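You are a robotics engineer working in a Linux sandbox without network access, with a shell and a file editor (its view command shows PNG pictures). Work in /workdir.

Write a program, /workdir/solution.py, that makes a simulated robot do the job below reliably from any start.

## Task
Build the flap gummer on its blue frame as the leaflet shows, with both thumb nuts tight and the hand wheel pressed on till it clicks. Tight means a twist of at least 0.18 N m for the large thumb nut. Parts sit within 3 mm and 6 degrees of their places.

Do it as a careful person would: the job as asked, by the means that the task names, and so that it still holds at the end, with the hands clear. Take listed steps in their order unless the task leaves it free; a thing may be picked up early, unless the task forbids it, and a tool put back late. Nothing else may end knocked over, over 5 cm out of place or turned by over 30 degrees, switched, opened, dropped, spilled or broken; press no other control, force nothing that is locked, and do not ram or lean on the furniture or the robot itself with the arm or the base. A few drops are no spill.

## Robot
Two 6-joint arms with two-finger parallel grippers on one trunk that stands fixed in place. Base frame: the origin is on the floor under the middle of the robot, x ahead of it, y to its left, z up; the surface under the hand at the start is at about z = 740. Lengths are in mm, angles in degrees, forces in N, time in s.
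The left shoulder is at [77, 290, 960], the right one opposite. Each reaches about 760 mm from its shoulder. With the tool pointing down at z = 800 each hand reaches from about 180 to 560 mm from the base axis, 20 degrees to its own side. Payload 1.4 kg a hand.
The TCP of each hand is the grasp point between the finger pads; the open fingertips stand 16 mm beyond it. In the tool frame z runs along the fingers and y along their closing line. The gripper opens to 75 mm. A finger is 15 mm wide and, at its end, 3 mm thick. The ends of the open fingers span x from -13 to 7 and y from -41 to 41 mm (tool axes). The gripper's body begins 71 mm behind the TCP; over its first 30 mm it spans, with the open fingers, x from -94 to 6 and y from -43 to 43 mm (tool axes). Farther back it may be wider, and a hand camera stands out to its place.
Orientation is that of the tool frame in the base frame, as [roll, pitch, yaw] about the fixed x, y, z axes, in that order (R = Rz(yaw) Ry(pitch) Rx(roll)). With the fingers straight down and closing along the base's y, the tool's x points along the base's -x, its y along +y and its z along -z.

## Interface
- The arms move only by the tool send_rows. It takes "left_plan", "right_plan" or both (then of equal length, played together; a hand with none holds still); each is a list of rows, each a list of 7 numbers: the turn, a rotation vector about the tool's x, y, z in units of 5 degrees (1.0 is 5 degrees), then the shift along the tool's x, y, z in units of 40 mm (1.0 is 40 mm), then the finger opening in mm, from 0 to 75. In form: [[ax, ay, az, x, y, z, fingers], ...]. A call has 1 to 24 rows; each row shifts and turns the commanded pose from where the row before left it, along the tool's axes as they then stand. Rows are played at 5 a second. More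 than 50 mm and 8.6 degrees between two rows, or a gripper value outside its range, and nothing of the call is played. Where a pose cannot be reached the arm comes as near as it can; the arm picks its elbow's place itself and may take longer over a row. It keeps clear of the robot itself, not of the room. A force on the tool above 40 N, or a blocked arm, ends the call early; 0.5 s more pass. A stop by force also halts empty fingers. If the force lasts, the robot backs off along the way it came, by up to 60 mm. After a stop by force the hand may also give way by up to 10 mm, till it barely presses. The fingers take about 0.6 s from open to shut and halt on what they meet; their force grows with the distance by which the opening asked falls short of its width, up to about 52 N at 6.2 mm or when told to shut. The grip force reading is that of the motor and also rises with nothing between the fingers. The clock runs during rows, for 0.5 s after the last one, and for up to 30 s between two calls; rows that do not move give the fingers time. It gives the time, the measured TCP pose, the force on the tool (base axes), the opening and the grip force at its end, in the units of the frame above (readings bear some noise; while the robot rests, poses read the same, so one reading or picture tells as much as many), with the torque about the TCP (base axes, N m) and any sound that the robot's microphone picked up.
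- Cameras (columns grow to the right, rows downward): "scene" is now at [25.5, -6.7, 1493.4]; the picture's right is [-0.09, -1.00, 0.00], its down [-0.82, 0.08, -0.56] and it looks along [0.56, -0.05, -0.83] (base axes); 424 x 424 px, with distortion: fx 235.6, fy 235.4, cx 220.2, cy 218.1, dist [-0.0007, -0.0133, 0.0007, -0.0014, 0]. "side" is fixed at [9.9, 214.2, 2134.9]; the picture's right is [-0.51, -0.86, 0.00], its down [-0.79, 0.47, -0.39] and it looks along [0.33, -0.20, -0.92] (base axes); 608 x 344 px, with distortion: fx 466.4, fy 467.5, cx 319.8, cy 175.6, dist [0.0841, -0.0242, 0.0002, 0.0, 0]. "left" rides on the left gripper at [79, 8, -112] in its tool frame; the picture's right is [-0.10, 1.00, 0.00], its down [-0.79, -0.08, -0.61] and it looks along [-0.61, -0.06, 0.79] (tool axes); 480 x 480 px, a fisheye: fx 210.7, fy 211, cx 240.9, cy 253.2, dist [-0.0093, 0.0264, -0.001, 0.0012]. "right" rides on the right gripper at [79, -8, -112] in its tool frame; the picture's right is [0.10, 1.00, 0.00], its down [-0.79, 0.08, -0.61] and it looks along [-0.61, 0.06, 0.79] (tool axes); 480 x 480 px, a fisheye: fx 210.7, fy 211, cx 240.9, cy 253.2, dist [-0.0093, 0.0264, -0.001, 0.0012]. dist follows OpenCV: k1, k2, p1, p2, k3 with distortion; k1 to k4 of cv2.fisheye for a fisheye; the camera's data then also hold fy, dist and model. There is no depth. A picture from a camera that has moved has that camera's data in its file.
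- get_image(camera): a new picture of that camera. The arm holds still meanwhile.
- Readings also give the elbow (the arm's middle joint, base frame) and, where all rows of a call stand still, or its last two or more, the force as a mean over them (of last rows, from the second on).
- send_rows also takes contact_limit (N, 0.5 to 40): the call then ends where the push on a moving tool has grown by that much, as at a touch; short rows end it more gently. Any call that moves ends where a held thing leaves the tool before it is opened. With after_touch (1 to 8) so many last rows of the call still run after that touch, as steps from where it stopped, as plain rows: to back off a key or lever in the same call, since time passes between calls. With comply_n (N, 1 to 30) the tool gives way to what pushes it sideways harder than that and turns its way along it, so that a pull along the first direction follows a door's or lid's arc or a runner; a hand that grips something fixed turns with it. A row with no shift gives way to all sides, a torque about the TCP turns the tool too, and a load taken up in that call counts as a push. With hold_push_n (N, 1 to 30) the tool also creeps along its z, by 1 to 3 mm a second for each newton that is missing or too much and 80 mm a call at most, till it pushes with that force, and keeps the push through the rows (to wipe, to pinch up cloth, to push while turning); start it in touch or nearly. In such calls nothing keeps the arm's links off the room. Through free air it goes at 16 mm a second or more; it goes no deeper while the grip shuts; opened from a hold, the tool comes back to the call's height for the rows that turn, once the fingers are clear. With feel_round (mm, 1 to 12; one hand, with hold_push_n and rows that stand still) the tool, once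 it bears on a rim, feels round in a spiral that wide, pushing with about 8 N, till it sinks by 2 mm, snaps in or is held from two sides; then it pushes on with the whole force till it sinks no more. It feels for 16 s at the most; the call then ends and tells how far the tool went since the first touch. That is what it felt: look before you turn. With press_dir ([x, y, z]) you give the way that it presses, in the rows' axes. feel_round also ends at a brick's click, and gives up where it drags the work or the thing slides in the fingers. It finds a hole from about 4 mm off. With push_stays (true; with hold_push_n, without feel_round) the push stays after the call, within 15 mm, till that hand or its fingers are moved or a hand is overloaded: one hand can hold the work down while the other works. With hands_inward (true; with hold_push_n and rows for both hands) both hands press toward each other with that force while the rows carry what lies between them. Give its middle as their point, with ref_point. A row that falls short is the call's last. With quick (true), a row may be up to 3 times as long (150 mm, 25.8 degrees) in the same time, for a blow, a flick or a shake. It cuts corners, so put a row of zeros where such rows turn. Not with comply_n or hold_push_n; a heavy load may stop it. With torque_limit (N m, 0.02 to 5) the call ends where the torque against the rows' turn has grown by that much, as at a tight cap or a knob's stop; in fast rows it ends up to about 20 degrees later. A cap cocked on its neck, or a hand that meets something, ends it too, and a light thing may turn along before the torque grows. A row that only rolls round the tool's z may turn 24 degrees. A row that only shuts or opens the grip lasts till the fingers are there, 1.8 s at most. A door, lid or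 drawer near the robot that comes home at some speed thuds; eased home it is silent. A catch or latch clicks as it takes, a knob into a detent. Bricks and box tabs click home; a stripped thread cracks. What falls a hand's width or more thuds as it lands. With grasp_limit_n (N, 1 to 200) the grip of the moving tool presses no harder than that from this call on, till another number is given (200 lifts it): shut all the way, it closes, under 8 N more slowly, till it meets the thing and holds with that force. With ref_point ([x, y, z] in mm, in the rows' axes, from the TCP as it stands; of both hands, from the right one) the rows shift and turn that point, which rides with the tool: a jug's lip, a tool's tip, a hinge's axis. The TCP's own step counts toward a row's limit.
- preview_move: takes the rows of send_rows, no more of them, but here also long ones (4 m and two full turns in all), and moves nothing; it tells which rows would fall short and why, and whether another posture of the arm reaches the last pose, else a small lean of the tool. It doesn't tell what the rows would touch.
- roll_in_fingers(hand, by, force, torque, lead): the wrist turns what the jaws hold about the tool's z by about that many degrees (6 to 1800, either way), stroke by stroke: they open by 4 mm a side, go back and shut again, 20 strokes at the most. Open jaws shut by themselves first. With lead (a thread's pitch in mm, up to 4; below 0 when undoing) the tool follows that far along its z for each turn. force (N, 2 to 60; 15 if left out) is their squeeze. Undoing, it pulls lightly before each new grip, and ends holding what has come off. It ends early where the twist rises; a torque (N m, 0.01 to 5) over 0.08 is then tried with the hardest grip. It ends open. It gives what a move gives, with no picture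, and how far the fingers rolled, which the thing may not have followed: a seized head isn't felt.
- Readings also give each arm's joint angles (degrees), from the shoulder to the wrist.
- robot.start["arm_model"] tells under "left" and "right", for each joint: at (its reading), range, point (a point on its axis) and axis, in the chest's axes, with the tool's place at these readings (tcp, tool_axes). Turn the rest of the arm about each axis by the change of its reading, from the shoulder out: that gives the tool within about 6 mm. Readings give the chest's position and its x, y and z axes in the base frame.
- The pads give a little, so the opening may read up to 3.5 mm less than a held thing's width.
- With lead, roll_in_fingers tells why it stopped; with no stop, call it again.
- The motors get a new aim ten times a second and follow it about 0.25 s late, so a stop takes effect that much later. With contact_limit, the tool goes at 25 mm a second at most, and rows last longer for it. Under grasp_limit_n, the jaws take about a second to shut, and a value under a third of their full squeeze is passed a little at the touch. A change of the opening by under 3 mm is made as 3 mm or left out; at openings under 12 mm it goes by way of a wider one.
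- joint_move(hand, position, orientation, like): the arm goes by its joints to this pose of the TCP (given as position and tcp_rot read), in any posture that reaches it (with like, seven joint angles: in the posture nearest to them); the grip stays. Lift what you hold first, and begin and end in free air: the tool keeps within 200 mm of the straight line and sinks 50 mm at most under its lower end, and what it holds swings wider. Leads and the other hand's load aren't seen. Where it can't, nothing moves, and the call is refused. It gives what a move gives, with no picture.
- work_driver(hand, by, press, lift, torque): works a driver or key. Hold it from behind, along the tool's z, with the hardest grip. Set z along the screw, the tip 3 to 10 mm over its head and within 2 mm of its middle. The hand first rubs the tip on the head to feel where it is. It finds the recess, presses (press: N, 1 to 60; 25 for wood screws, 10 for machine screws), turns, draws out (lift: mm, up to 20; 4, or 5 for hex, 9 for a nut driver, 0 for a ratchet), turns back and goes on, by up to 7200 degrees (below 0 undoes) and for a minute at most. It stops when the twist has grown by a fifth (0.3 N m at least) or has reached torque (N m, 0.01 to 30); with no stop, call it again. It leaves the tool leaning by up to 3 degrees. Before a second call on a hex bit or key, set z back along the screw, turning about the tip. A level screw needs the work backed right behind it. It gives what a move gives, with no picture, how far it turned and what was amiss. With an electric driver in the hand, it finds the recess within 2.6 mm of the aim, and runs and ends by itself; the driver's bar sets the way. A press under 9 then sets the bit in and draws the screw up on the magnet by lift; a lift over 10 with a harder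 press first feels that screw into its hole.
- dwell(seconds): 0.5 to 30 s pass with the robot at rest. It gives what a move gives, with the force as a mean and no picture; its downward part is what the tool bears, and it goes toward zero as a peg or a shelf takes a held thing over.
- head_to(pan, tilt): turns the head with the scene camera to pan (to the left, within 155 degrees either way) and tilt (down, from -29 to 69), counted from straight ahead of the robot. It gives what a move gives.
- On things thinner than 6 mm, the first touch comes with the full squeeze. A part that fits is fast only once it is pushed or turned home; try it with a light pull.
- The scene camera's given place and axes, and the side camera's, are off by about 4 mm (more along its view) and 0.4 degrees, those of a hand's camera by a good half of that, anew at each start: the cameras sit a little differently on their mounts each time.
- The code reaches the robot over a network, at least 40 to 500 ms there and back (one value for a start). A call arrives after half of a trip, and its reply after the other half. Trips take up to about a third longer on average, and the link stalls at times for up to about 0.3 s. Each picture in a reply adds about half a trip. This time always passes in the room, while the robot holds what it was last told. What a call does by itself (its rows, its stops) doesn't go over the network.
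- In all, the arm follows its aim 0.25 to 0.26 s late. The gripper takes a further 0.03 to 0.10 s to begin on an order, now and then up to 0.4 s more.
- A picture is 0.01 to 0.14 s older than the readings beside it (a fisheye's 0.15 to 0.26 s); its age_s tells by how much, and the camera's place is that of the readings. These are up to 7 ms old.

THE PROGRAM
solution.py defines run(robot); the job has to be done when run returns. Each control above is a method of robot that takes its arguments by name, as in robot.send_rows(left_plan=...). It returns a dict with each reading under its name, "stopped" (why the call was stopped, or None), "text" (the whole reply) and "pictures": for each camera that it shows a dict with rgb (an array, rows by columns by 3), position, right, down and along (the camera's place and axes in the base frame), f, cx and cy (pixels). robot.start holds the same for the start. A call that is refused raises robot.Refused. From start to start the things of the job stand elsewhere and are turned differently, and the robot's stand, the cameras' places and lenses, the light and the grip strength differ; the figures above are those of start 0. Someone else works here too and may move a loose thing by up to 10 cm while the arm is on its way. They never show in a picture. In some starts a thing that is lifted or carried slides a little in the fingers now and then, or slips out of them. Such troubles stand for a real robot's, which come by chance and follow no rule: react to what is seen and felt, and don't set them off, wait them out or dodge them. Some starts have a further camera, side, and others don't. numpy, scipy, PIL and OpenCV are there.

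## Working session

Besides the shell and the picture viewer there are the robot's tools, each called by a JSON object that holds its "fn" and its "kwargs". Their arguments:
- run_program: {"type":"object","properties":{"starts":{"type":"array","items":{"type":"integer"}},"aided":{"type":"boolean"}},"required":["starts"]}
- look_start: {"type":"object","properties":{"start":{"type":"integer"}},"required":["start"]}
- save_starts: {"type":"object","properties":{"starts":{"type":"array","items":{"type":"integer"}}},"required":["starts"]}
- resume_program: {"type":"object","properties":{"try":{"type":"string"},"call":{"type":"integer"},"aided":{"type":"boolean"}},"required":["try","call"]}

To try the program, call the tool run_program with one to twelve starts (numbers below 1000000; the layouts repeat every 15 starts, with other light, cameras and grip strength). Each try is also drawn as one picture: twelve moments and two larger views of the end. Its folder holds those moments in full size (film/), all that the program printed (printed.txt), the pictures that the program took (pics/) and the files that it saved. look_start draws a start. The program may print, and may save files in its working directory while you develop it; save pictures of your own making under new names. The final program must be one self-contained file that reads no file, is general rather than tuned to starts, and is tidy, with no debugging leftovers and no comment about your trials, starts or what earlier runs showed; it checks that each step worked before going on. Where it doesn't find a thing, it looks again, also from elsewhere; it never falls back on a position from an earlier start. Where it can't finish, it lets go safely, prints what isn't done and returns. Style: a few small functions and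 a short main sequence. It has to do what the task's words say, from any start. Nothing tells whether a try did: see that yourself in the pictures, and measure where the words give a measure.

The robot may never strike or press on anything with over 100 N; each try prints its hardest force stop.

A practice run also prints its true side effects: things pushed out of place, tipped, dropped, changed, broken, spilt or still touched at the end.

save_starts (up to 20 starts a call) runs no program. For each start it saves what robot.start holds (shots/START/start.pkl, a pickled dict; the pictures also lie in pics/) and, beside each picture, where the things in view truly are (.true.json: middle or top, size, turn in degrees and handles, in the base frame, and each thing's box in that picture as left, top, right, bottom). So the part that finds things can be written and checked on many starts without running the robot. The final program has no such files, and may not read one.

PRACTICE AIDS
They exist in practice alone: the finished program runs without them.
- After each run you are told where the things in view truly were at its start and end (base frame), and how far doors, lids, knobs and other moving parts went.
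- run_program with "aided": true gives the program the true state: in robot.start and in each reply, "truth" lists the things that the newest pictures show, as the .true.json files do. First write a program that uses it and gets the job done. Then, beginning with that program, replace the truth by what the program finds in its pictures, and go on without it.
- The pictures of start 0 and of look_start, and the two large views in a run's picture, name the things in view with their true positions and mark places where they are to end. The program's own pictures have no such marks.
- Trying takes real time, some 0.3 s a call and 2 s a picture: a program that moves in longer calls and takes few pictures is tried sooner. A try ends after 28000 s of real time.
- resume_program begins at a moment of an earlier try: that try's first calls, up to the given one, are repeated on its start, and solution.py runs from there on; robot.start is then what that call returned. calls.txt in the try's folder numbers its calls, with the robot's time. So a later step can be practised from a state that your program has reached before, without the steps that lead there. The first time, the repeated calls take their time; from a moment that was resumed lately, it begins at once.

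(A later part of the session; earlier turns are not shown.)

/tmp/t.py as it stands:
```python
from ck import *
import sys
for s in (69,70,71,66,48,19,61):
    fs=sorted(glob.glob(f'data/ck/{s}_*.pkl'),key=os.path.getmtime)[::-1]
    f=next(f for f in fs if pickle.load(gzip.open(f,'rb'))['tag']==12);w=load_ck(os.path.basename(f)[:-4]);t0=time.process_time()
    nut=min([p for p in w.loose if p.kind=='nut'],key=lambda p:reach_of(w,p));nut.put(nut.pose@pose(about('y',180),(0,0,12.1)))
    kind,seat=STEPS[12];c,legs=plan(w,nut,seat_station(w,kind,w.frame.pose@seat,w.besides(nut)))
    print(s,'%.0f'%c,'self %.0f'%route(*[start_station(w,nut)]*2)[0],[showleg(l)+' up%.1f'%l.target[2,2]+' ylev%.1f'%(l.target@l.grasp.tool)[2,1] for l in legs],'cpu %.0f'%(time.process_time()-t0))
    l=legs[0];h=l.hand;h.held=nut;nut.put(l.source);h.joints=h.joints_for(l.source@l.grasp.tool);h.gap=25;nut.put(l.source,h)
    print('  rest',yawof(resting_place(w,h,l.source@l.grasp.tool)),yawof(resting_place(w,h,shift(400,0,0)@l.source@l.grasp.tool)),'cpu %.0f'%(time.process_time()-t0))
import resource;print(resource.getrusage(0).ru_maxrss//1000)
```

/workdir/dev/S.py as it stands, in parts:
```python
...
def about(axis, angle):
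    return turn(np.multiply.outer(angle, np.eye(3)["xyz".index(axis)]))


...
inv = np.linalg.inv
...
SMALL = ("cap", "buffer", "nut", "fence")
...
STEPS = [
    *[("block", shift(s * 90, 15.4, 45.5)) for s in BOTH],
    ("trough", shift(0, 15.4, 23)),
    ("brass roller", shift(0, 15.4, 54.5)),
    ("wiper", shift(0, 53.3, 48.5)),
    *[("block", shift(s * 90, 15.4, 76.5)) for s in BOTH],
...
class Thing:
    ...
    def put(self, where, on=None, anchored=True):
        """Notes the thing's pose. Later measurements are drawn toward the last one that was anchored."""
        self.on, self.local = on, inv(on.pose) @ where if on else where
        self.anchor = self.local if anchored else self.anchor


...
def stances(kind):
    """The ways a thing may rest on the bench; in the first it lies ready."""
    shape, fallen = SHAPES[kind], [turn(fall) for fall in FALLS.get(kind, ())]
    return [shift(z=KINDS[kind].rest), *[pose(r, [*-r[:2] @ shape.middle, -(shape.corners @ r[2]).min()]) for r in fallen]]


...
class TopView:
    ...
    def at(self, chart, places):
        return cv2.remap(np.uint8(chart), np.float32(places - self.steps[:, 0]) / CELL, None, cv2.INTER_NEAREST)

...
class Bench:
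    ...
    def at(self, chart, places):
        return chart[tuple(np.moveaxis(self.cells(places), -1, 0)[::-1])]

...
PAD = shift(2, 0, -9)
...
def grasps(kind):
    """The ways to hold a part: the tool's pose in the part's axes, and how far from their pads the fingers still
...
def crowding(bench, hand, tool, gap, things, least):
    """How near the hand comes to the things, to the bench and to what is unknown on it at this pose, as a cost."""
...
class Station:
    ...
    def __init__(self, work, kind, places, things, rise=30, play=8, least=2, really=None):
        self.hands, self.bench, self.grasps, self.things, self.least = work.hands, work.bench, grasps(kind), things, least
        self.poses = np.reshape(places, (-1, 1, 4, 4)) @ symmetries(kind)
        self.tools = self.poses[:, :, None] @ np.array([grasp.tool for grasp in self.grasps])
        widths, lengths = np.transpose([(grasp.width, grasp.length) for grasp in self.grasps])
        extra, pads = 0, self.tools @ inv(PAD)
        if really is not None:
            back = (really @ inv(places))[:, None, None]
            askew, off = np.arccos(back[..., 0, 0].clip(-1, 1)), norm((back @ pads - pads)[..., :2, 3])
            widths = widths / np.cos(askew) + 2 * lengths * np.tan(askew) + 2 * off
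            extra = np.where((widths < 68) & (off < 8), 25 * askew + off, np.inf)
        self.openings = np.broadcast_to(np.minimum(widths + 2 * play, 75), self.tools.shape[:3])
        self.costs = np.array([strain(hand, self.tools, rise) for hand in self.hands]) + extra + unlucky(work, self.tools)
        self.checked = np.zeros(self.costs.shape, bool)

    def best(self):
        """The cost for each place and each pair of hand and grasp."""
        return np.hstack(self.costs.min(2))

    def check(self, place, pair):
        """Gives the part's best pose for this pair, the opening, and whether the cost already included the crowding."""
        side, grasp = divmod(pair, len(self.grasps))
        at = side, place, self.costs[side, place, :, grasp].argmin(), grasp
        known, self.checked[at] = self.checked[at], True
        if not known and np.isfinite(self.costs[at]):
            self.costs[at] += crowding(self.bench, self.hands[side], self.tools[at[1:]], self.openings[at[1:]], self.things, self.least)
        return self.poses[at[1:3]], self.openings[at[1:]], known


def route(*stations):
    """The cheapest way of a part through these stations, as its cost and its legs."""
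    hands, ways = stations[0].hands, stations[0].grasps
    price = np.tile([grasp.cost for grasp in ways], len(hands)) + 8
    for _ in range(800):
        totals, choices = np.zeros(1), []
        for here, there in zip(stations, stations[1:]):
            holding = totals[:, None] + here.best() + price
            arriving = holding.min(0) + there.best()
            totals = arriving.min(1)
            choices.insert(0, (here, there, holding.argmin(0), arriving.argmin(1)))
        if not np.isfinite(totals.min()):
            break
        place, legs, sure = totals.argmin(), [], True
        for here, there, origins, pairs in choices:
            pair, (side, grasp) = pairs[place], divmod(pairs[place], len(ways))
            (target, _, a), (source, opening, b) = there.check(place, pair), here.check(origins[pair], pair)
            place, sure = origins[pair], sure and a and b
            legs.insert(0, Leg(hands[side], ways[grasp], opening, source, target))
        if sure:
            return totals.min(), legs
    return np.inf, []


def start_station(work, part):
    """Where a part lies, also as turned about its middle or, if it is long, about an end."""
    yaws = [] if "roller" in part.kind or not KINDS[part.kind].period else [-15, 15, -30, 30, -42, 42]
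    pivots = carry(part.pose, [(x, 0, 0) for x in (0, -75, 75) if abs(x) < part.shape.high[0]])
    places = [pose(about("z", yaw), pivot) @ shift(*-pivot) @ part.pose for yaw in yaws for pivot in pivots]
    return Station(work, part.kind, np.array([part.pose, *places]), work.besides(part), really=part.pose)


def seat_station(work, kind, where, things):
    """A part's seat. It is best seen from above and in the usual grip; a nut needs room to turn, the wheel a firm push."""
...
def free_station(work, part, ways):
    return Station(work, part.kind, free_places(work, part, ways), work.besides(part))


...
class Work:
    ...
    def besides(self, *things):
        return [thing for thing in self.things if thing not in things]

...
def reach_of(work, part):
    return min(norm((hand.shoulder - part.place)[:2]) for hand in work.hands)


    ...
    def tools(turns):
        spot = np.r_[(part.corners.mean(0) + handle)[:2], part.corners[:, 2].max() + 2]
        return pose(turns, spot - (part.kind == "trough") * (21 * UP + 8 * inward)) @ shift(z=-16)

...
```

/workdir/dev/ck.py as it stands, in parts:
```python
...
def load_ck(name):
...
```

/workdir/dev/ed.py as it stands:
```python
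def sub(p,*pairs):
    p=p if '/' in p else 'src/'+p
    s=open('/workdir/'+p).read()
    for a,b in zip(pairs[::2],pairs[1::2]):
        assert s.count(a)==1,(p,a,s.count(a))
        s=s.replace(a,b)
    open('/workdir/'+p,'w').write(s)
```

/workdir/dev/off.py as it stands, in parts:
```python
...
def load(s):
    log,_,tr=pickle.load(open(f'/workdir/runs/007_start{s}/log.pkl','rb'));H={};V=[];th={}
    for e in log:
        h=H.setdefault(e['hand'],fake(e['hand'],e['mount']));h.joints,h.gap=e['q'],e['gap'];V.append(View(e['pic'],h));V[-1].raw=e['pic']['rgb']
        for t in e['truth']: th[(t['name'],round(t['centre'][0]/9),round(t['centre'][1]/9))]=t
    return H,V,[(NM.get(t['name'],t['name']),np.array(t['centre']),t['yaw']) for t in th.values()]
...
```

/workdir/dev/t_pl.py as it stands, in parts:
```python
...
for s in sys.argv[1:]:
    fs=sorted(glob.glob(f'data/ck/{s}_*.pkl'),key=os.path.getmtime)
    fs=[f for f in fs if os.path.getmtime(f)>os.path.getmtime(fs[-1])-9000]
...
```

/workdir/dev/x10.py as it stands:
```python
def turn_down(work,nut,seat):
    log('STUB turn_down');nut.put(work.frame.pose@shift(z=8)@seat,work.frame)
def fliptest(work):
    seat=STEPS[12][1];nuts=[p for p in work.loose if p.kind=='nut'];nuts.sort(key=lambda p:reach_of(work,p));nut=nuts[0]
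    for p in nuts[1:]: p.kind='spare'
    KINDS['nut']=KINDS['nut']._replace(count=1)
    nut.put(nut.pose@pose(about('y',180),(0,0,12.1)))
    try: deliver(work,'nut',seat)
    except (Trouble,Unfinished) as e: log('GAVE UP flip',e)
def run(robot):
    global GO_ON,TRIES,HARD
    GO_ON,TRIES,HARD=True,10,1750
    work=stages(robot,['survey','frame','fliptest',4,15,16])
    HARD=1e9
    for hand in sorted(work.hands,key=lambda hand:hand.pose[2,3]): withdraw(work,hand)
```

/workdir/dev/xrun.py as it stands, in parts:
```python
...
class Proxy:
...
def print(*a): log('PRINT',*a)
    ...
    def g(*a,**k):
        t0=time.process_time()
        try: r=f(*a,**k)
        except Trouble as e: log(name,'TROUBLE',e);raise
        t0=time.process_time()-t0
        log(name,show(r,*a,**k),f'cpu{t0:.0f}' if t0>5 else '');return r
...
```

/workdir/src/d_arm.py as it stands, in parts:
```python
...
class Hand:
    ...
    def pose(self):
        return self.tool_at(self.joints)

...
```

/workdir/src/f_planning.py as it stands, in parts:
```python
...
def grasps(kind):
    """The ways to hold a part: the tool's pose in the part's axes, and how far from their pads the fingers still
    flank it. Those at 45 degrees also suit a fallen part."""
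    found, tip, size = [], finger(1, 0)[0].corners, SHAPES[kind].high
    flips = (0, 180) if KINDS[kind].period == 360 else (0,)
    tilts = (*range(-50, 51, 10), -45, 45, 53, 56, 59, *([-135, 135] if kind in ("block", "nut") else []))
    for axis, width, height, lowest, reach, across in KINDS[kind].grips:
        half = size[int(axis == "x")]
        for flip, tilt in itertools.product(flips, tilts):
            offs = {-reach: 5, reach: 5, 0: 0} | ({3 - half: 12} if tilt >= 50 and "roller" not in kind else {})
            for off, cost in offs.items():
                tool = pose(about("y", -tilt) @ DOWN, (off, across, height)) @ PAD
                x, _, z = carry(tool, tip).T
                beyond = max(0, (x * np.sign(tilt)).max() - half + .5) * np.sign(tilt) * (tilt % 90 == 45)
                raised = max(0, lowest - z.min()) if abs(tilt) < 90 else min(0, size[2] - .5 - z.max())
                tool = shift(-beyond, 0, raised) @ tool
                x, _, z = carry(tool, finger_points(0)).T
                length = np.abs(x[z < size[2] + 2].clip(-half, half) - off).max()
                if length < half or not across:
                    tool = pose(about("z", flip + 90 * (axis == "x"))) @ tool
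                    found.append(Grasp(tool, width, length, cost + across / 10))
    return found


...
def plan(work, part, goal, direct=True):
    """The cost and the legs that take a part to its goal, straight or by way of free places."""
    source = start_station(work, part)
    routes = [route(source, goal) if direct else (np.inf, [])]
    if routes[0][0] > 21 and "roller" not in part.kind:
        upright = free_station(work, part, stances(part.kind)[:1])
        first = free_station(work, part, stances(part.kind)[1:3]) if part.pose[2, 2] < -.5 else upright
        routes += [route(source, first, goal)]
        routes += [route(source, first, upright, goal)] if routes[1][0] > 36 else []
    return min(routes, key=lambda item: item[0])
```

```bash
cd /workdir && cat > /tmp/t2.py <<'E'
from ck import *
import sys
s=69
fs=sorted(glob.glob(f'data/ck/{s}_*.pkl'),key=os.path.getmtime)[::-1]
f=next(f for f in fs if pickle.load(gzip.open(f,'rb'))['tag']==12);print(f);w=load_ck(os.path.basename(f)[:-4]);t0=time.process_time()
nut=min([p for p in w.loose if p.kind=='nut'],key=lambda p:reach_of(w,p));nut.put(nut.pose@pose(about('y',180),(0,0,12.1)))
kind,seat=STEPS[12]
G=grasps('nut')
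def tilt(g):
    z=g.tool[:3,2]; return round(np.degrees(np.arctan2(z[0],-z[2])))
print([(tilt(g),np.round(g.tool[:3,3],1).tolist()) for g in G])
def summ(name,st):
    b=st.best()
    print(name,st.poses.shape,[(i//len(G),tilt(G[i%len(G)]),int(np.isfinite(b[:,i]).sum()),round(b[:,i].min(),1)) for i in range(b.shape[1]) if np.isfinite(b[:,i]).any()])
src=start_station(w,nut);goal=seat_station(w,kind,w.frame.pose@seat,w.besides(nut))
first=free_station(w,nut,stances('nut')[1:3]);up=free_station(w,nut,stances('nut')[:1])
for n,st in (('src',src),('first',first),('up',up),('goal',goal)):summ(n,st)
print(route(src,first)[0],route(first,up)[0],route(first,goal)[0],route(up,goal)[0],time.process_time()-t0)
for n,st in (('src',src),('first',first),('up',up),('goal',goal)):summ(n,st)
E
./py /tmp/t2.py; cat dev/ck.py | head -40
```

```text
data/ck/69_2047.7.pkl
[(-50, [5.6, 0.0, 14.1]), (-40, [4.3, 0.0, 15.5]), (-30, [2.8, 0.0, 16.4]), (-20, [1.2, 0.0, 16.7]), (-10, [-0.4, 0.0, 16.6]), (0, [-2.0, 0.0, 16.0]), (10, [-3.5, 0.0, 16.7]), (20, [-5.0, 0.0, 16.9]), (30, [-6.2, 0.0, 16.6]), (40, [-7.3, 0.0, 15.8]), (50, [-8.2, 0.0, 14.5]), (50, [-17.7, 0.0, 14.5]), (-45, [4.9, 0.0, 14.8]), (45, [-7.8, 0.0, 15.2]), (53, [-8.4, 0.0, 14.0]), (53, [-17.9, 0.0, 14.0]), (56, [-8.6, 0.0, 13.5]), (56, [-18.1, 0.0, 13.5]), (59, [-8.7, 0.0, 13.0]), (59, [-18.3, 0.0, 13.0]), (-135, [7.8, 0.0, -3.5]), (135, [-4.9, 0.0, -3.1]), (135, [-14.5, 0.0, -3.1])]
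src (1, 24, 4, 4) [(0, -135, 1, np.float64(1.3)), (0, 135, 1, np.float64(1.6)), (0, 135, 1, np.float64(1.7))]
first (468, 24, 4, 4) [(0, -50, 242, np.float64(1.1)), (0, -40, 226, np.float64(1.6)), (0, -30, 200, np.float64(2.3)), (0, 30, 98, np.float64(2.5)), (0, 40, 141, np.float64(1.7)), (0, 50, 198, np.float64(1.1)), (0, 50, 197, np.float64(1.1)), (0, -45, 235, np.float64(1.3)), (0, 45, 186, np.float64(1.4)), (0, 53, 206, np.float64(0.9)), (0, 53, 204, np.float64(0.9)), (0, 56, 214, np.float64(0.8)), (0, 56, 213, np.float64(0.8)), (0, 59, 220, np.float64(0.7)), (0, 59, 222, np.float64(0.7)), (0, -135, 222, np.float64(1.3)), (0, 135, 271, np.float64(1.3)), (0, 135, 271, np.float64(1.3)), (1, -50, 65, np.float64(1.3)), (1, -40, 59, np.float64(1.7)), (1, -30, 47, np.float64(2.3)), (1, 30, 1, np.float64(7.0)), (1, 40, 9, np.float64(2.6)), (1, 50, 26, np.float64(1.8)), (1, 50, 27, np.float64(1.8)), (1, -45, 65, np.float64(1.4)), (1, 45, 26, np.float64(2.1)), (1, 53, 27, np.float64(1.7)), (1, 53, 30, np.float64(1.7)), (1, 56, 30, np.float64(1.6)), (1, 56, 33, np.float64(1.5)), (1, 59, 31, np.float64(1.4)), (1, 59, 33, np.float64(1.4)), (1, -135, 34, np.float64(1.4)), (1, 135, 67, np.float64(1.4)), (1, 135, 68, np.float64(1.4))]
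up (36, 24, 4, 4) [(0, -50, 36, np.float64(1.7)), (0, -40, 36, np.float64(1.1)), (0, -30, 36, np.float64(0.6)), (0, -20, 36, np.float64(0.3)), (0, -10, 32, np.float64(0.1)), (0, 0, 30, np.float64(0.1)), (0, 10, 25, np.float64(0.1)), (0, 20, 34, np.float64(0.3)), (0, 30, 36, np.float64(0.6)), (0, 40, 36, np.float64(1.1)), (0, 50, 36, np.float64(1.6)), (0, 50, 36, np.float64(1.6)), (0, -45, 36, np.float64(1.3)), (0, 45, 36, np.float64(1.3)), (0, 53, 36, np.float64(1.8)), (0, 53, 36, np.float64(1.8)), (0, 56, 36, np.float64(2.0)), (0, 56, 36, np.float64(2.0)), (0, 59, 36, np.float64(2.2)), (0, 59, 36, np.float64(2.2)), (1, -50, 2, np.float64(4.2)), (1, -40, 2, np.float64(5.7)), (1, -30, 2, np.float64(7.8)), (1, 30, 4, np.float64(1.5)), (1, 40, 7, np.float64(1.2)), (1, 50, 9, np.float64(1.7)), (1, 50, 11, np.float64(1.6)), (1, -45, 2, np.float64(4.7)), (1, 45, 8, np.float64(1.4)), (1, 53, 11, np.float64(1.8)), (1, 53, 11, np.float64(1.8)), (1, 56, 11, np.float64(2.0)), (1, 56, 11, np.float64(2.0)), (1, 59, 11, np.float64(2.2)), (1, 59, 11, np.float64(2.2))]
goal (1, 24, 4, 4) [(0, -50, 1, np.float64(8.2)), (0, -40, 1, np.float64(7.1)), (0, -30, 1, np.float64(6.2)), (0, -20, 1, np.float64(6.2)), (0, -10, 1, np.float64(3.7)), (0, 0, 1, np.float64(0.8)), (0, 10, 1, np.float64(3.0)), (0, 20, 1, np.float64(6.4)), (0, 30, 1, np.float64(12.2)), (0, 40, 1, np.float64(24.7)), (0, 50, 1, np.float64(26.1)), (0, 50, 1, np.float64(26.1)), (0, -45, 1, np.float64(7.6)), (0, 45, 1, np.float64(25.7)), (0, 53, 1, np.float64(26.4)), (0, 53, 1, np.float64(26.4)), (0, 56, 1, np.float64(26.7)), (0, 56, 1, np.float64(26.8)), (0, 59, 1, np.float64(27.1)), (0, 59, 1, np.float64(27.1))]
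10.730650066664303 inf 17.409482546605656 9.435254733454682 5.918285648
src (1, 24, 4, 4) [(0, -135, 1, np.float64(1.4)), (0, 135, 1, np.float64(1.6)), (0, 135, 1, np.float64(1.7))]
first (468, 24, 4, 4) [(0, -50, 242, np.float64(1.1)), (0, -40, 226, np.float64(1.7)), (0, -30, 167, np.float64(2.6)), (0, 30, 98, np.float64(2.5)), (0, 40, 141, np.float64(2.0)), (0, 50, 198, np.float64(1.4)), (0, 50, 197, np.float64(1.1)), (0, -45, 235, np.float64(1.4)), (0, 45, 186, np.float64(1.7)), (0, 53, 206, np.float64(1.1)), (0, 53, 204, np.float64(0.9)), (0, 56, 214, np.float64(0.9)), (0, 56, 213, np.float64(0.8)), (0, 59, 220, np.float64(0.8)), (0, 59, 222, np.float64(0.7)), (0, -135, 222, np.float64(1.4)), (0, 135, 271, np.float64(1.3)), (0, 135, 271, np.float64(1.3)), (1, -50, 65, np.float64(1.3)), (1, -40, 59, np.float64(1.7)), (1, -30, 47, np.float64(2.3)), (1, 30, 1, np.float64(7.0)), (1, 40, 9, np.float64(2.6)), (1, 50, 26, np.float64(1.8)), (1, 50, 27, np.float64(1.8)), (1, -45, 65, np.float64(1.4)), (1, 45, 26, np.float64(2.1)), (1, 53, 27, np.float64(1.7)), (1, 53, 30, np.float64(1.7)), (1, 56, 30, np.float64(1.6)), (1, 56, 33, np.float64(1.5)), (1, 59, 31, np.float64(1.4)), (1, 59, 33, np.float64(1.4)), (1, -135, 34, np.float64(1.4)), (1, 135, 67, np.float64(1.4)), (1, 135, 68, np.float64(1.4))]
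up (36, 24, 4, 4) [(0, -50, 36, np.float64(2.0)), (0, -40, 36, np.float64(1.4)), (0, -30, 36, np.float64(0.7)), (0, -20, 36, np.float64(0.3)), (0, -10, 32, np.float64(0.1)), (0, 0, 30, np.float64(0.1)), (0, 10, 25, np.float64(0.1)), (0, 20, 34, np.float64(0.3)), (0, 30, 36, np.float64(0.6)), (0, 40, 36, np.float64(1.1)), (0, 50, 36, np.float64(1.7)), (0, 50, 36, np.float64(1.6)), (0, -45, 36, np.float64(1.7)), (0, 45, 36, np.float64(1.4)), (0, 53, 36, np.float64(2.0)), (0, 53, 36, np.float64(1.8)), (0, 56, 36, np.float64(2.2)), (0, 56, 36, np.float64(2.0)), (0, 59, 36, np.float64(2.3)), (0, 59, 36, np.float64(2.2)), (1, -50, 2, np.float64(4.2)), (1, -40, 2, np.float64(5.7)), (1, -30, 2, np.float64(7.8)), (1, 30, 4, np.float64(1.5)), (1, 40, 7, np.float64(1.2)), (1, 50, 9, np.float64(1.7)), (1, 50, 11, np.float64(1.6)), (1, -45, 2, np.float64(4.7)), (1, 45, 8, np.float64(1.4)), (1, 53, 11, np.float64(1.8)), (1, 53, 11, np.float64(1.8)), (1, 56, 11, np.float64(2.0)), (1, 56, 11, np.float64(2.0)), (1, 59, 11, np.float64(2.2)), (1, 59, 11, np.float64(2.2))]
goal (1, 24, 4, 4) [(0, -50, 1, np.float64(8.8)), (0, -40, 1, np.float64(7.7)), (0, -30, 1, np.float64(6.8)), (0, -20, 1, np.float64(6.2)), (0, -10, 1, np.float64(3.7)), (0, 0, 1, np.float64(1.3)), (0, 10, 1, np.float64(3.0)), (0, 20, 1, np.float64(6.4)), (0, 30, 1, np.float64(12.2)), (0, 40, 1, np.float64(24.7)), (0, 50, 1, np.float64(26.1)), (0, 50, 1, np.float64(26.1)), (0, -45, 1, np.float64(8.2)), (0, 45, 1, np.float64(25.7)), (0, 53, 1, np.float64(26.4)), (0, 53, 1, np.float64(26.4)), (0, 56, 1, np.float64(26.7)), (0, 56, 1, np.float64(26.8)), (0, 59, 1, np.float64(27.1)), (0, 59, 1, np.float64(27.1))]
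from off import *
import os
import gzip
def load_ck(name):
    st=pickle.load(gzip.open(f'/workdir/data/ck/{name}.pkl','rb'))
    w=Work.__new__(Work);w.hands=[];w.things=[];w.mishaps=[];w.tours=1;w.__dict__.update(st['more']);w.bench=Bench.__new__(Bench);w.bench.__dict__=st['bench']
    for d in st['hands']:
        h=Hand.__new__(Hand);h.__dict__.update(d);h.held=None;w.hands.append(h)
    for k,local,on in st['things']:
        t=Thing(k,local);w.things.append(t);w.frame=w.things[0]
        if on: t.on=w.frame
    w.fitted=[t for t in w.things if t.on is w.frame]
    for k in('lost','doubted'): w.__dict__.setdefault(k,[])
    return w
def yawof(p): return np.r_[p[:2,3],np.degrees(np.arctan2(p[1,0],p[0,0]))].round()
def showleg(l): return f"{l.hand.name[0]} w{l.grasp.width} t{np.degrees(np.arccos(-l.grasp.tool[2,2])):.0f} c{l.grasp.cost:.0f} {l.source[:2,3].round()}>{l.target[:2,3].round()}"
```

```bash
cd /workdir && cat > /tmp/e.py <<'E'
from ed import sub
sub('f_planning.py',
'''        """Gives the part's best pose for this pair, the opening, and whether the cost already included the crowding."""''',
'''        """Gives the part's best pose for this pair, the opening, and the cost with the crowding included."""''',
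'''        known, self.checked[at] = self.checked[at], True
        if not known and np.isfinite(self.costs[at]):
''','''        if not self.checked[at] and np.isfinite(self.costs[at]):
            self.checked[at] = True
''',
'''self.openings[at[1:]], known''','''self.openings[at[1:]], self.costs[at]''',
'''    hands, ways = stations[0].hands, stations[0].grasps
''','''    hands, ways, best = stations[0].hands, stations[0].grasps, (np.inf, [])
''',
'''        if not np.isfinite(totals.min()):
            break
        place, legs, sure = totals.argmin(), [], True''',
'''        if totals.min() >= best[0] - .2:
            break
        place, legs, cost = totals.argmin(), [], 0''',
'''origins[pair], sure and a and b''','''origins[pair], cost + price[pair] + a + b''',
'''            place, sure = ''','''            place, cost = ''',
'''        if sure:
            return totals.min(), legs
    return np.inf, []''','''        best = (cost, legs) if cost < best[0] else best
    return best''',
'''        extra, pads = 0, self.tools @ inv(PAD)
''','''        extra, pads = np.where((np.abs(self.tools[..., 2, 1]) > .15) & (kind in SMALL), np.inf, 0), self.tools @ inv(PAD)
''',
'''            extra = np.where((widths < 68)''','''            extra += np.where((widths < 68)''')
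E
./py /tmp/e.py && cat dev/mk.sh && grep -n "S.py" dev/*.sh py | head; dev/mk.sh dev/xrun.py dev/x10.py; ./py /tmp/t.py
```

```text
#!/bin/bash
# usage: dev/mk.sh [extra files]  -> solution.py = src/*.py + extra
cd /workdir; cat src/[a-y]_*.py "$@" > solution.py; cat src/[a-y]_*.py > dev/S.py; python3 -m py_compile solution.py
dev/mk.sh:3:cd /workdir; cat src/[a-y]_*.py "$@" > solution.py; cat src/[a-y]_*.py > dev/S.py; python3 -m py_compile solution.py
69 inf self 11 [] cpu 1Traceback (most recent call last):
  File "/tmp/t.py", line 9, in <module>
    l=legs[0];h=l.hand;h.held=nut;nut.put(l.source);h.joints=h.joints_for(l.source@l.grasp.tool);h.gap=25;nut.put(l.source,h)
      ~~~~^^^
IndexError: list index out of range
```

```bash
cd /workdir && cat >> /tmp/t2.py <<'E'
E
sed -i 's/^for n,st in.*$//; s/^print(\[(tilt.*$//' /tmp/t2.py; cat >> /tmp/t2.py <<'E'
print(nut.pose.round(2))
print(route(src,first,goal)[0],route(src,first,up,goal)[0])
a=first.best();print(a.shape)
n=len(G)
for p in range(0,14):print(first.poses[p,0,:3,:].round(1).tolist(),[tilt(G[i]) for i in range(n) if np.isfinite(a[p,i])])
E
./py /tmp/t2.py
```

```text
data/ck/69_2047.7.pkl
10.822567803651575 11.747009400521335 17.409482546605656 9.435254733454682 4.537033654
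[[ -1.    -0.02   0.   552.42]
 [ -0.02   1.     0.   202.12]
 [ -0.     0.    -1.   752.1 ]
 [  0.     0.     0.     1.  ]]
inf inf
(468, 46)
[[1.0, 0.0, 0.0, 432.0], [0.0, 0.0, -1.0, 170.0], [0.0, 1.0, 0.0, 752.6]] [50, 50, 53, 53, 56, 56, 59, 59, 135, 135]
[[0.9, -0.0, 0.5, 429.0], [0.5, 0.0, -0.9, 169.2], [0.0, 1.0, 0.0, 752.6]] [135, 135]
[[0.5, -0.0, 0.9, 426.8], [0.9, 0.0, -0.5, 167.0], [0.0, 1.0, 0.0, 752.6]] [135, 135]
[[0.0, -0.0, 1.0, 426.0], [1.0, 0.0, -0.0, 164.0], [0.0, 1.0, 0.0, 752.6]] [135, 135]
[[-0.5, -0.0, 0.9, 426.8], [0.9, -0.0, 0.5, 161.0], [0.0, 1.0, 0.0, 752.6]] [-135, 135, 135]
[[-0.9, -0.0, 0.5, 429.0], [0.5, -0.0, 0.9, 158.8], [0.0, 1.0, 0.0, 752.6]] [40, 50, 50, 45, 53, 53, 56, 56, 59, 59, 135, 135]
[[-1.0, -0.0, 0.0, 432.0], [0.0, -0.0, 1.0, 158.0], [0.0, 1.0, 0.0, 752.6]] [-50, -40, -30, 30, 50, -45, 53, 56, 56, 59, 59]
[[-0.9, 0.0, -0.5, 435.0], [-0.5, -0.0, 0.9, 158.8], [0.0, 1.0, 0.0, 752.6]] [-50, -40, -30, -45]
[[-0.5, 0.0, -0.9, 437.2], [-0.9, -0.0, 0.5, 161.0], [0.0, 1.0, 0.0, 752.6]] [-50, -40, -30, -45]
[[-0.0, 0.0, -1.0, 438.0], [-1.0, -0.0, 0.0, 164.0], [0.0, 1.0, 0.0, 752.6]] [-50, -40, -30, -45]
[[0.5, 0.0, -0.9, 437.2], [-0.9, 0.0, -0.5, 167.0], [0.0, 1.0, 0.0, 752.6]] [-50, -40, -30, 50, 50, -45, 45]
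[[0.9, 0.0, -0.5, 435.0], [-0.5, 0.0, -0.9, 169.2], [0.0, 1.0, 0.0, 752.6]] [-50, -40, -30, 30, 50, 50, -45, 53, 53, 56, 56, 59, 59]
[[1.0, 0.0, 0.0, 432.0], [0.0, -1.0, -0.0, 164.0], [0.0, 0.0, -1.0, 752.2]] [-135, 135, 135]
[[1.0, 0.0, 0.0, 96.0], [0.0, 0.0, -1.0, 702.0], [0.0, 1.0, 0.0, 752.6]] [-50, -40, -30, -45]
```

```bash
cd /workdir && sed -i 's/^for p in range(0,14).*$//; s/^print(nut.pose.*$//' /tmp/t2.py; cat >> /tmp/t2.py <<'E'
first=free_station(w,nut,stances('nut')[1:3]);a=first.best()
T=np.array([tilt(g) for g in G]*2)
inn=np.isfinite(a[:,np.abs(T)>90]).any(1);out=np.isfinite(a[:,np.abs(T)<90]).any(1)
print(inn.sum(),out.sum(),(inn&out).sum())
k=0
for p in np.where(inn&out)[0][:14]:
    print(first.poses[p,0,:2,3].round(),first.poses[p,0,:2,2].round(1),[(int(i//n),int(T[i]),round(float(a[p,i])),round(float(first.check(p,i)[2]),1)) for i in range(2*n) if np.isfinite(a[p,i])])
print([(int(i//n),int(T[i]),float(src.check(0,i)[2].round(1))) for i in range(2*n) if np.isfinite(src.best()[0,i])])
E
./py /tmp/t2.py; sed -n 1,217p src/d_arm.py
```

```text
data/ck/69_2047.7.pkl
10.822567803651575 11.747009400521335 17.409482546605656 9.435254733454682 4.561823314
inf inf
(468, 46)
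278 267 93
[432. 170.] [ 0. -1.] [(0, 50, 5, 13.6), (0, 50, 6, 13.6), (0, 53, 3, 11.5), (0, 53, 4, 11.8), (0, 56, 2, 10.4), (0, 56, 3, 10.7), (0, 59, 2, 9.7), (0, 59, 2, 9.9), (0, -135, 1, inf), (0, 135, 1, inf), (0, 135, 1, inf), (1, -50, 2, 1.7), (1, -40, 2, 9.9), (1, -30, 2, inf), (1, -45, 2, 7.7)]
[429. 159.] [0.5 0.9] [(0, 40, 5, inf), (0, 50, 2, 2.5), (0, 50, 2, 2.3), (0, 45, 3, inf), (0, 53, 1, 2.0), (0, 53, 2, 1.9), (0, 56, 1, 1.5), (0, 56, 1, 1.5), (0, 59, 1, 1.3), (0, 59, 1, 1.1), (0, -135, 1, inf), (0, 135, 2, 2.7), (0, 135, 2, 1.7), (1, 135, 1, 2.5), (1, 135, 1, 1.5)]
[432. 158.] [0. 1.] [(0, -50, 1, inf), (0, -40, 2, inf), (0, -30, 3, inf), (0, 30, 3, inf), (0, 40, 2, inf), (0, 50, 1, inf), (0, 50, 1, inf), (0, -45, 1, inf), (0, 45, 1, inf), (0, 53, 1, inf), (0, 53, 1, inf), (0, 56, 1, inf), (0, 56, 1, inf), (0, 59, 1, inf), (0, 59, 1, inf), (1, 135, 2, 7.7), (1, 135, 2, 1.7)]
[435. 169.] [-0.5 -0.9] [(0, -50, 1, 1.3), (0, -40, 2, 10.2), (0, -30, 4, inf), (0, 30, 3, inf), (0, 40, 2, inf), (0, 50, 1, 9.7), (0, 50, 1, 9.1), (0, -45, 2, 2.7), (0, 45, 1, inf), (0, 53, 1, 9.0), (0, 53, 1, 9.0), (0, 56, 1, 8.8), (0, 56, 1, 8.8), (0, 59, 1, 8.7), (0, 59, 1, 8.7), (0, -135, 3, inf), (1, -50, 1, 1.3), (1, -40, 2, 9.7), (1, -30, 2, inf), (1, -45, 1, 2.5)]
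[ 90. 696.] [ 1. -0.] [(0, -50, 4, 3.6), (0, 40, 3, inf), (0, 50, 1, inf), (0, 50, 2, inf), (0, -45, 6, 5.6), (0, 45, 2, inf), (0, 53, 1, inf), (0, 53, 1, inf), (0, 56, 1, inf), (0, 56, 1, inf), (0, 59, 1, inf), (0, 59, 1, 2.7), (0, -135, 1, inf), (0, 135, 3, 10.7), (0, 135, 3, 9.7)]
[101. 693.] [-0.9  0.5] [(0, 53, 6, 14.1), (0, 53, 7, 14.9), (0, 56, 4, 11.9), (0, 56, 4, 12.4), (0, 59, 3, 10.6), (0, 59, 3, 10.9), (0, -135, 2, inf), (0, 135, 1, 1.5), (0, 135, 1, 1.5)]
[102. 696.] [-1.  0.] [(0, -50, 2, 8.9), (0, -40, 4, 11.9), (0, 30, 3, inf), (0, 40, 2, inf), (0, 50, 1, 9.7), (0, 50, 1, 9.1), (0, -45, 3, 10.7), (0, 45, 1, inf), (0, 53, 1, 9.1), (0, 53, 1, 9.0), (0, 56, 1, 8.8), (0, 56, 1, 8.8), (0, 59, 1, 8.7), (0, 59, 1, 8.7), (0, -135, 2, inf), (0, 135, 6, 5.6), (0, 135, 6, 5.6)]
[476. 198.] [ 0. -1.] [(0, 50, 8, 16.3), (0, 53, 4, 12.5), (0, 53, 5, 12.0), (0, 56, 3, 9.0), (0, 56, 3, 8.4), (0, 59, 2, 6.2), (0, 59, 2, 4.4), (0, -135, 1, inf), (0, 135, 1, 1.9), (0, 135, 1, 1.5), (1, -40, 4, 12.2), (1, -30, 3, inf), (1, -45, 16, 20.0)]
[473. 187.] [0.5 0.9] [(0, 53, 5, 5.4), (0, 53, 6, 5.8), (0, 56, 3, 3.5), (0, 56, 4, 4.1), (0, 59, 2, 2.6), (0, 59, 3, 2.8), (0, -135, 1, inf), (0, 135, 1, 1.4), (0, 135, 1, 1.4), (1, 135, 2, 2.0), (1, 135, 2, 2.0)]
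[476. 186.] [0. 1.] [(0, -50, 1, 1.2), (0, -40, 2, 2.5), (0, -30, 3, inf), (0, 30, 3, inf), (0, 40, 2, inf), (0, 50, 1, inf), (0, 50, 1, inf), (0, -45, 1, 1.9), (0, 45, 1, inf), (0, 53, 1, inf), (0, 53, 1, inf), (0, 56, 1, inf), (0, 56, 1, inf), (0, 59, 1, inf), (0, 59, 1, inf), (1, 135, 15, 19.5), (1, 135, 16, 19.5)]
[468. 134.] [ 0. -1.] [(0, -135, 2, inf), (0, 135, 1, 1.5), (0, 135, 1, 1.4), (1, -50, 2, 2.8), (1, -40, 2, 10.0), (1, -30, 2, inf), (1, -45, 2, 7.8)]
[465. 123.] [0.5 0.9] [(0, -50, 6, 6.0), (0, 50, 3, 3.8), (0, 50, 4, 3.5), (0, 45, 7, inf), (0, 53, 2, 2.5), (0, 53, 3, 2.6), (0, 56, 2, 1.8), (0, 56, 2, 2.0), (0, 59, 1, 1.4), (0, 59, 2, 1.6), (0, -135, 2, inf), (0, 135, 2, 1.8), (0, 135, 2, 1.8), (1, 135, 1, 1.5), (1, 135, 1, 1.5)]
[468. 122.] [0. 1.] [(0, -50, 1, 1.1), (0, -40, 2, 1.9), (0, -30, 3, inf), (0, 30, 3, inf), (0, 40, 2, inf), (0, 50, 1, 1.9), (0, 50, 1, 1.3), (0, -45, 1, 1.5), (0, 45, 2, inf), (0, 53, 1, 1.3), (0, 53, 1, 1.3), (0, 56, 1, 1.2), (0, 56, 1, 1.1), (0, 59, 1, 1.1), (0, 59, 1, 1.1), (1, 135, 2, 7.8), (1, 135, 2, 1.8)]
[471. 133.] [-0.5 -0.9] [(0, -50, 1, 1.4), (0, -40, 2, 8.4), (0, -30, 4, inf), (0, 30, 3, inf), (0, 40, 2, inf), (0, 50, 1, 9.9), (0, 50, 1, 9.3), (0, -45, 2, 1.8), (0, 45, 2, inf), (0, 53, 1, 9.2), (0, 53, 1, 9.1), (0, 56, 1, 8.9), (0, 56, 1, 8.9), (0, 59, 1, 8.8), (0, 59, 1, 8.8), (0, -135, 7, inf), (1, -50, 1, 1.3), (1, -40, 2, 7.7), (1, -30, 2, inf), (1, -45, 1, 1.5)]
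[(0, -135, 1.4)]


# ---------------------------------------------------------------- arms

LOWEST = np.array([-145, -88, -72, -178, -80, -118.0])
HIGHEST = np.array([145, 118, 85, -2, 80, 118.0])
UPPER_ARM, FOREARM, WRIST, TOOL = np.array([(0, 0, 264), (245, 0, 60), (0, 0, -74), (-44, 0, -166.3)])
# For each joint: its stiffness in N mm a degree, the middle and half the width of the band of aims in which friction
# holds it, by how much it scatters in a small step, and by how many rows it trails the shoulder.
STIFFNESS = np.array([1400, 1400, 1400, 175, 175, 175])
SAG, SLACK = np.array([0, -.3, -.15, 0, 0, 0]), np.array([.33, 1.5, .85, 1.1, 1.1, .8])
SCATTER, LAG = np.array([.07, .25, .25, .14, .1, .12]), np.array([0, 0, 0, .6, .6, .6])


def links(side, joints):
    """The poses of elbow, wrist and tool for the joint angles of the left (side 1) or right (-1) arm."""
    swing, shoulder, elbow, pitch, roll, spin = np.moveaxis(joints, -1, 0)
    elbow = (shift(60, 300 * side, 960) @ pose(about("z", swing)) @ pose(about("y", shoulder), (20, 0, 0))
             @ pose(about("y", elbow), UPPER_ARM))
    wrist = elbow @ pose(about("y", pitch), FOREARM)
    return elbow, wrist, wrist @ pose(about("x", roll) @ about("z", spin), WRIST) @ pose(DOWN, TOOL)


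def inverse(side, tool):
    """The joint angles for one or many poses of the tool; out of reach, the elbow's goes beyond its range."""
    rotation = tool[..., :3, :3] @ DOWN
    x, y, z = np.moveaxis(tool[..., :3, 3] - rotation @ TOOL - [60, 300 * side, 960], -1, 0)
    swing = np.arctan2(y, x)
    cos, sin = np.cos(swing)[..., None], np.sin(swing)[..., None]
    ahead, aside = cos * rotation[..., 0, :] + sin * rotation[..., 1, :], cos * rotation[..., 1, :] - sin * rotation[..., 0, :]
    pitch = np.arctan2(ahead[..., 2], rotation[..., 2, 2])
    x, z, upper, fore = np.hypot(x, y) - 20 + 74 * np.sin(pitch), z + 74 * np.cos(pitch), norm(UPPER_ARM), norm(FOREARM)
    bend = np.arccos(np.clip((x * x + z * z - upper ** 2 - fore ** 2) / (2 * upper * fore), -1, 1))
    shoulder = np.arctan2(x, z) - np.arctan2(fore * np.sin(bend), upper + fore * np.cos(bend))
    elbow = bend - np.arctan2(FOREARM[0], FOREARM[2])
    return np.degrees(np.stack([swing, shoulder, elbow, pitch - shoulder - elbow, -np.arcsin(aside[..., 2].clip(-1, 1)),
                                np.arctan2(aside[..., 0], aside[..., 1])], -1))


class Hand:
    """One arm with its gripper and camera. It is steered by its joint angles, which are soft and stick."""

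    def __init__(self, robot, name):
        self.robot, self.name, self.side = robot, name, 1 if name == "left" else -1
        self.shoulder = np.array([60, 300 * self.side, 960])
        self.offsets, self.sag, self.slack = np.zeros(6), SAG, SLACK
        self.lead, self.opening, self.squeeze, self.held, self.heard = np.zeros(6), 75.0, FIRM, None, ""
        self.read(robot.start)
        self.aim = self.joints
        camera = robot.start["pictures"][name]
        axes = turn(rotvec(np.transpose([camera["right"], camera["down"], camera["along"]])))
        self.mount = inv(self.pose) @ pose(axes, camera["position"])

    def read(self, reply):
        name, side = self.name, self.side
        rough = np.delete(reply[name + "_joint angles"], 2) * [-side, 1, 1, 1, side, side] - [0, 0, 90, 90, 90 * side, 0]
        rotation = Rotation.from_euler("xyz", reply[name + "_tcp_rot"], degrees=True).as_matrix()
        self.joints = np.clip(inverse(side, pose(rotation, reply[name + "_position"])), rough - .1, rough + .1)
        self.gap, self.reply = reply[name + "_width"], reply
        self.heard += "".join(row for row in reply["text"].splitlines() if "heard" in row)

    def tool_at(self, joints):
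        return links(self.side, joints + self.offsets)[2]

    @property
    def pose(self):
        return self.tool_at(self.joints)

    @property
    def eye(self):
        return (self.pose @ self.mount)[:3, 3]

    @property
    def gripping(self):
        return self.gap > 1.2 and self.reply[self.name + "_grip_force"] > 4

    def joints_for(self, tool):
        return inverse(self.side, tool) - self.offsets

    def margin(self, tool, which=slice(6)):
        """How far the joints stay from the ends of their ranges at these poses; the elbow's counts less."""
        joints, highest = self.joints_for(tool), HIGHEST - [0, 0, 0, 1 + max(self.offsets[3], 0), 0, 0]
        return (np.minimum(joints - LOWEST, highest - joints) * [1, 1, .5, 1, 1, 1])[..., which].min(-1)

    def nearest(self, tool):
        """The joint angles for a pose, which is leant outward as far as the reach demands."""
        axis = unit(np.cross(tool[:3, 3] - self.shoulder, UP))
        leant = pose(turn(np.outer(np.arange(0, 60, .5), axis)) @ tool[:3, :3], tool[:3, 3])
        return np.clip(self.joints_for(leant[np.minimum(self.margin(leant, slice(1, 4)), 1).argmax()]), LOWEST, HIGHEST)

    def hull(self, joints, gap):
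        """Points on fingers, gripper and forearm."""
        elbow, wrist, tool = links(self.side, joints + self.offsets)
        under = [(x, y, z) for x, z in ((40, -35), (100, 15), (160, 25), (220, 20)) for y in (-25, 25)]
        motors = np.mgrid[-32:106:15.2, -35:36:14, -108:-39:34].reshape(3, -1).T
        front = np.vstack([finger_points(round(gap)), HOUSING])
        return np.concatenate([carry(tool, front), carry(elbow, under), carry(wrist, motors)], -2)

    def slopes(self, joints, place):
        """How the tool turns, and how a place on it shifts, for a degree of each joint."""
        tools = self.tool_at(joints + np.eye(7, 6, -1) / 100)
        marks = tools @ inv(tools[0]) @ shift(*place)
        return difference(marks[0], marks[1:]) * 100

    def look(self):
        return View(self.robot.get_image(camera=self.name)["pictures"][self.name], self)

    def jump(self, joints):
        """Goes by the joints; afterwards the aim is known for certain."""
        goal = links(self.side, joints)[2]
        angles = Rotation.from_matrix(goal[:3, :3]).as_euler("xyz", degrees=True)
        with contextlib.suppress(self.robot.Refused):
            self.read(self.robot.joint_move(hand=self.name, position=goal[:3, 3].tolist(), orientation=angles.tolist()))
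        self.aim = joints

    def rows(self, aims):
        """The rows that lead the aim through these joint angles."""
        rows = []
        for aim in np.clip(aims, LOWEST, HIGHEST):
            for count in itertools.count(1):
                poses = links(self.side, np.linspace(self.aim, aim, count + 1))[2]
                steps = difference(poses[:-1], poses[1:])
                if norm(steps[:, :3]).max() < 8.4 and norm(steps[:, 3:]).max() < 48:
                    break
            rows += [[*step.tolist(), float(self.opening)] for step in steps / [5, 5, 5, 40, 40, 40]]
            self.aim = aim
        return rows

    def play(self, aims, again=True):
        rows = self.rows(aims)
        for first in range(0, len(rows), 24):
            self.read(self.robot.send_rows(grasp_limit_n=self.squeeze, **{self.name + "_plan": rows[first:first + 24]}))
            if self.reply["stopped"] or "out of reach" in self.reply["text"]:
                reason = self.reply["stopped"] or "out of reach"
                self.jump(self.joints)
                if again and ("left the tool" in reason or "reach" in reason) and (self.gripping or not self.held):
                    return self.play(aims[norm(np.array(aims) - self.aim).argmin():], False)
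                raise Trouble(f"the {self.name} arm was stopped: {reason}")

    def give(self, joints, place, force, torque=(0, 0, 0)):
        """By how much the joints give way when the tool exerts a force at a place, and a torque in N mm."""
        slopes = self.slopes(joints, place)
        return (np.degrees(slopes[:, 3:]) @ force + slopes[:, :3] @ torque) / STIFFNESS

    def bias(self, joints):
        """By how much the aim has to lead the joints to bear the arm and what it holds, and to push as intended."""
        if not self.held:
            return self.sag + self.lead
        place = (self.tool_at(joints) @ self.held.local)[:3, 3]
        return self.sag + self.lead + self.give(joints, place, UP * KINDS[self.held.kind].weight)

    def follow(self, path, free=True):
        """Drags the joints through these angles, then lets them rest in the middle of their friction. In free air,
        what they fall short by corrects the idea of that friction."""
        aims, start, stuck, way = [], self.joints, self.joints, np.zeros(6)
        for goal, speed in zip(path, np.gradient([start, *path, path[-1]], axis=0)[1:]):
            moving = np.abs(goal - stuck) > .08
            way, stuck = np.where(moving, np.sign(goal - stuck), way), np.where(moving, goal, stuck)
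            rest = stuck + self.bias(stuck)
            aims.append(rest + way * self.slack + LAG * speed)
        self.play([*aims, *[rest + way * self.slack] * 2, rest])
        if free:
            short = np.clip(way * (stuck - self.joints), -.8, .8)
            short = np.where(np.abs(self.joints - start) < .1, np.maximum(short, .3 * SLACK * np.abs(way)), short)
            self.slack = np.clip(self.slack + .4 * short, .7 * SLACK, 1.8 * SLACK)
            self.sag = np.clip(self.sag + .3 * short * way, SAG - SLACK, SAG + SLACK)

    def glide(self, path, pace=1.0, free=True):
        """Follows a path of joint angles with a soft start and stop; pace 1 is about 170 mm a second."""
        path = np.vstack([self.joints, *path])
        tools = self.tool_at(path)
        steps = difference(tools[:-1], tools[1:])
        gone = np.cumsum([0, *np.maximum(norm(steps[:, :3]) / 6.5, norm(steps[:, 3:]) / 34) + 1e-6]) / pace
        count = int(gone[-1] + min(4, 1 + 2 * gone[-1]))
        speeds = np.minimum(np.minimum(np.arange(count), np.arange(count)[::-1]) + .7, 3.5)
        times = np.cumsum(speeds) / speeds.sum() * gone[-1]
        self.follow(np.transpose([np.interp(times, gone, angles) for angles in path.T]), free)

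    def way(self, start, goal):
        return [self.nearest(tool) for tool in line(start, goal)]

    def move(self, goal, pace=1.0, free=True):
        self.glide(self.way(self.pose, goal), pace, free)

    def grip(self, opening, squeeze=FIRM):
        """Moves the fingers. A stop as they shut is only the knock of the first touch."""
        rows, self.opening, self.squeeze = 3 + int(abs(opening - self.gap) / 25), opening, squeeze
        with contextlib.suppress(Trouble) if opening == 0 else contextlib.nullcontext():
            self.play([self.joints + self.bias(self.joints)] * rows)
        for _ in range(3):
            if opening == 0 and self.reply[self.name + "_grip_force"] < .6 * min(squeeze, 40):
                self.play([self.aim] * 4)

    def settle(self, goal, place, spread, dip=False, tries=6):
        """Brings the tool to a pose with as few joints as will do. spread: the turns and the shifts at a place
        that are tolerable. With dip the shoulder only keeps the height, and the goal is reached later by that joint alone."""
        level = carry(self.pose @ inv(goal), place)[0, 2]
        for _ in range(tries):
            here = carry(self.pose @ inv(goal), place)[0]
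            error = np.r_[rotvec(goal @ inv(self.pose)), place - here] / spread
            slopes, choices = self.slopes(self.joints, here) / spread, []
            for moved in itertools.product((0, 1), (1,) if dip else (0, 1), *[(0, 1)] * 4):
                step = np.linalg.lstsq(slopes.T * moved, error, rcond=None)[0]
                noise = SCATTER * norm(slopes) * moved * [1, not dip, 1, 1, 1, 1]
                choices.append((norm(error - step @ slopes) ** 2 + noise @ noise + .2 * sum(moved), step))
            step = min(choices, key=lambda choice: choice[0])[1] * [1, not dip, 1, 1, 1, 1]
            if np.abs(step).max() < .08 or choices[0][0] < 1.2:
                return
            rises = slopes[:, 5] * spread[5]
            if dip and abs(drift := here[2] + step @ rises - level) > 4:
                step[1] = -drift / rises[1]
            self.follow([self.joints + step + np.sign(step.round(3)) * .05])

    def dip(self, place, depth):
        """Lowers a place on the tool by the shoulder alone, which keeps the other joints' errors out of it."""
        angle = -depth / self.slopes(self.joints, place)[1, 5]
        self.glide([self.joints + np.eye(6)[1] * angle], .1, False)
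```

```bash
cd /workdir && cat > /tmp/e.py <<'E'
from ed import sub
sub('f_planning.py',
'''*([-135, 135] if kind in ("block", "nut") else []))''','''*{"block": (-135, 135), "nut": (-127, 143)}.get(kind, ()))''',
'''        routes += [route(source, first, upright, goal)] if routes[1][0] > 36 else []
''','''        routes += [route(source, first, second, goal) for second in {first, upright} if routes[1][0] > 36]
''')
E
./py /tmp/e.py ; dev/mk.sh dev/xrun.py dev/x10.py; ./py /tmp/t.py; cat dev/x10.py dev/x9.py
```

```text
69 32 self 12 ['l w25 t127 c0 [552. 202.]>[126. 584.] up0.0 ylev0.0', 'l w25 t50 c0 [126. 584.]>[433. 479.] up1.0 ylev-0.0'] cpu 1
  rest [ 552.  202. -134.] [600. 220. 136.] cpu 1
70 30 self 11 ['r w25 t143 c0 [ 398. -241.]>[ 336. -194.] up0.0 ylev-0.0', 'l w25 t40 c0 [ 336. -194.]>[369.  10.] up1.0 ylev0.0'] cpu 1
  rest [ 398. -241.  -83.] [ 400. -108.  112.] cpu 1
71 37 self 11 ['r w25 t143 c0 [ 438. -264.]>[ 352. -382.] up0.0 ylev-0.0', 'r w25 t50 c0 [ 352. -382.]>[388. 160.] up1.0 ylev0.0', 'l w25 t10 c0 [388. 160.]>[451.  52.] up1.0 ylev0.0'] cpu 2
  rest [ 438. -264.   90.] [ 838. -264.   90.] cpu 2
66 42 self 16 ['r w25 t127 c0 [ 662. -343.]>[ 437. -569.] up0.0 ylev0.0', 'r w25 t50 c0 [ 437. -569.]>[451.  45.] up1.0 ylev-0.0'] cpu 3
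  rest [ 662. -343.  149.] [1062. -343.  149.] cpu 3
48 33 self 11 ['r w25 t127 c0 [ 304. -219.]>[ 399. -383.] up0.0 ylev0.0', 'r w25 t45 c0 [ 399. -383.]>[386. -61.] up1.0 ylev-0.0'] cpu 1
  rest [ 304. -219.  -85.] [ 440. -572. -160.] cpu 1
19 37 self 11 ['r w25 t143 c0 [ 298. -377.]>[356. 210.] up0.0 ylev-0.0', 'l w25 t50 c0 [356. 210.]>[364.  68.] up1.0 ylev0.0', 'r w25 t10 c0 [364.  68.]>[427. -39.] up1.0 ylev0.0'] cpu 2
  rest [ 298. -377.   87.] [ 288. -616.   27.] cpu 2
61 31 self 15 ['r w25 t127 c0 [ 655. -259.]>[ 427. -435.] up0.0 ylev0.0', 'r w25 t50 c0 [ 427. -435.]>[398. -85.] up1.0 ylev-0.0'] cpu 1
  rest [ 655. -259.  177.] [ 424. -676.   87.] cpu 1
238
def turn_down(work,nut,seat):
    log('STUB turn_down');nut.put(work.frame.pose@shift(z=8)@seat,work.frame)
def fliptest(work):
    seat=STEPS[12][1];nuts=[p for p in work.loose if p.kind=='nut'];nuts.sort(key=lambda p:reach_of(work,p));nut=nuts[0]
    for p in nuts[1:]: p.kind='spare'
    KINDS['nut']=KINDS['nut']._replace(count=1)
    nut.put(nut.pose@pose(about('y',180),(0,0,12.1)))
    try: deliver(work,'nut',seat)
    except (Trouble,Unfinished) as e: log('GAVE UP flip',e)
def run(robot):
    global GO_ON,TRIES,HARD
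    GO_ON,TRIES,HARD=True,10,1750
    work=stages(robot,['survey','frame','fliptest',4,15,16])
    HARD=1e9
    for hand in sorted(work.hands,key=lambda hand:hand.pose[2,3]): withdraw(work,hand)
def run(robot):
    global GO_ON,TRIES,HARD
    GO_ON,TRIES,HARD=True,8,3800
    work=stages(robot,['survey','frame',*range(18)])
    HARD=1e9
    for hand in sorted(work.hands,key=lambda hand:hand.pose[2,3]): withdraw(work,hand)
```

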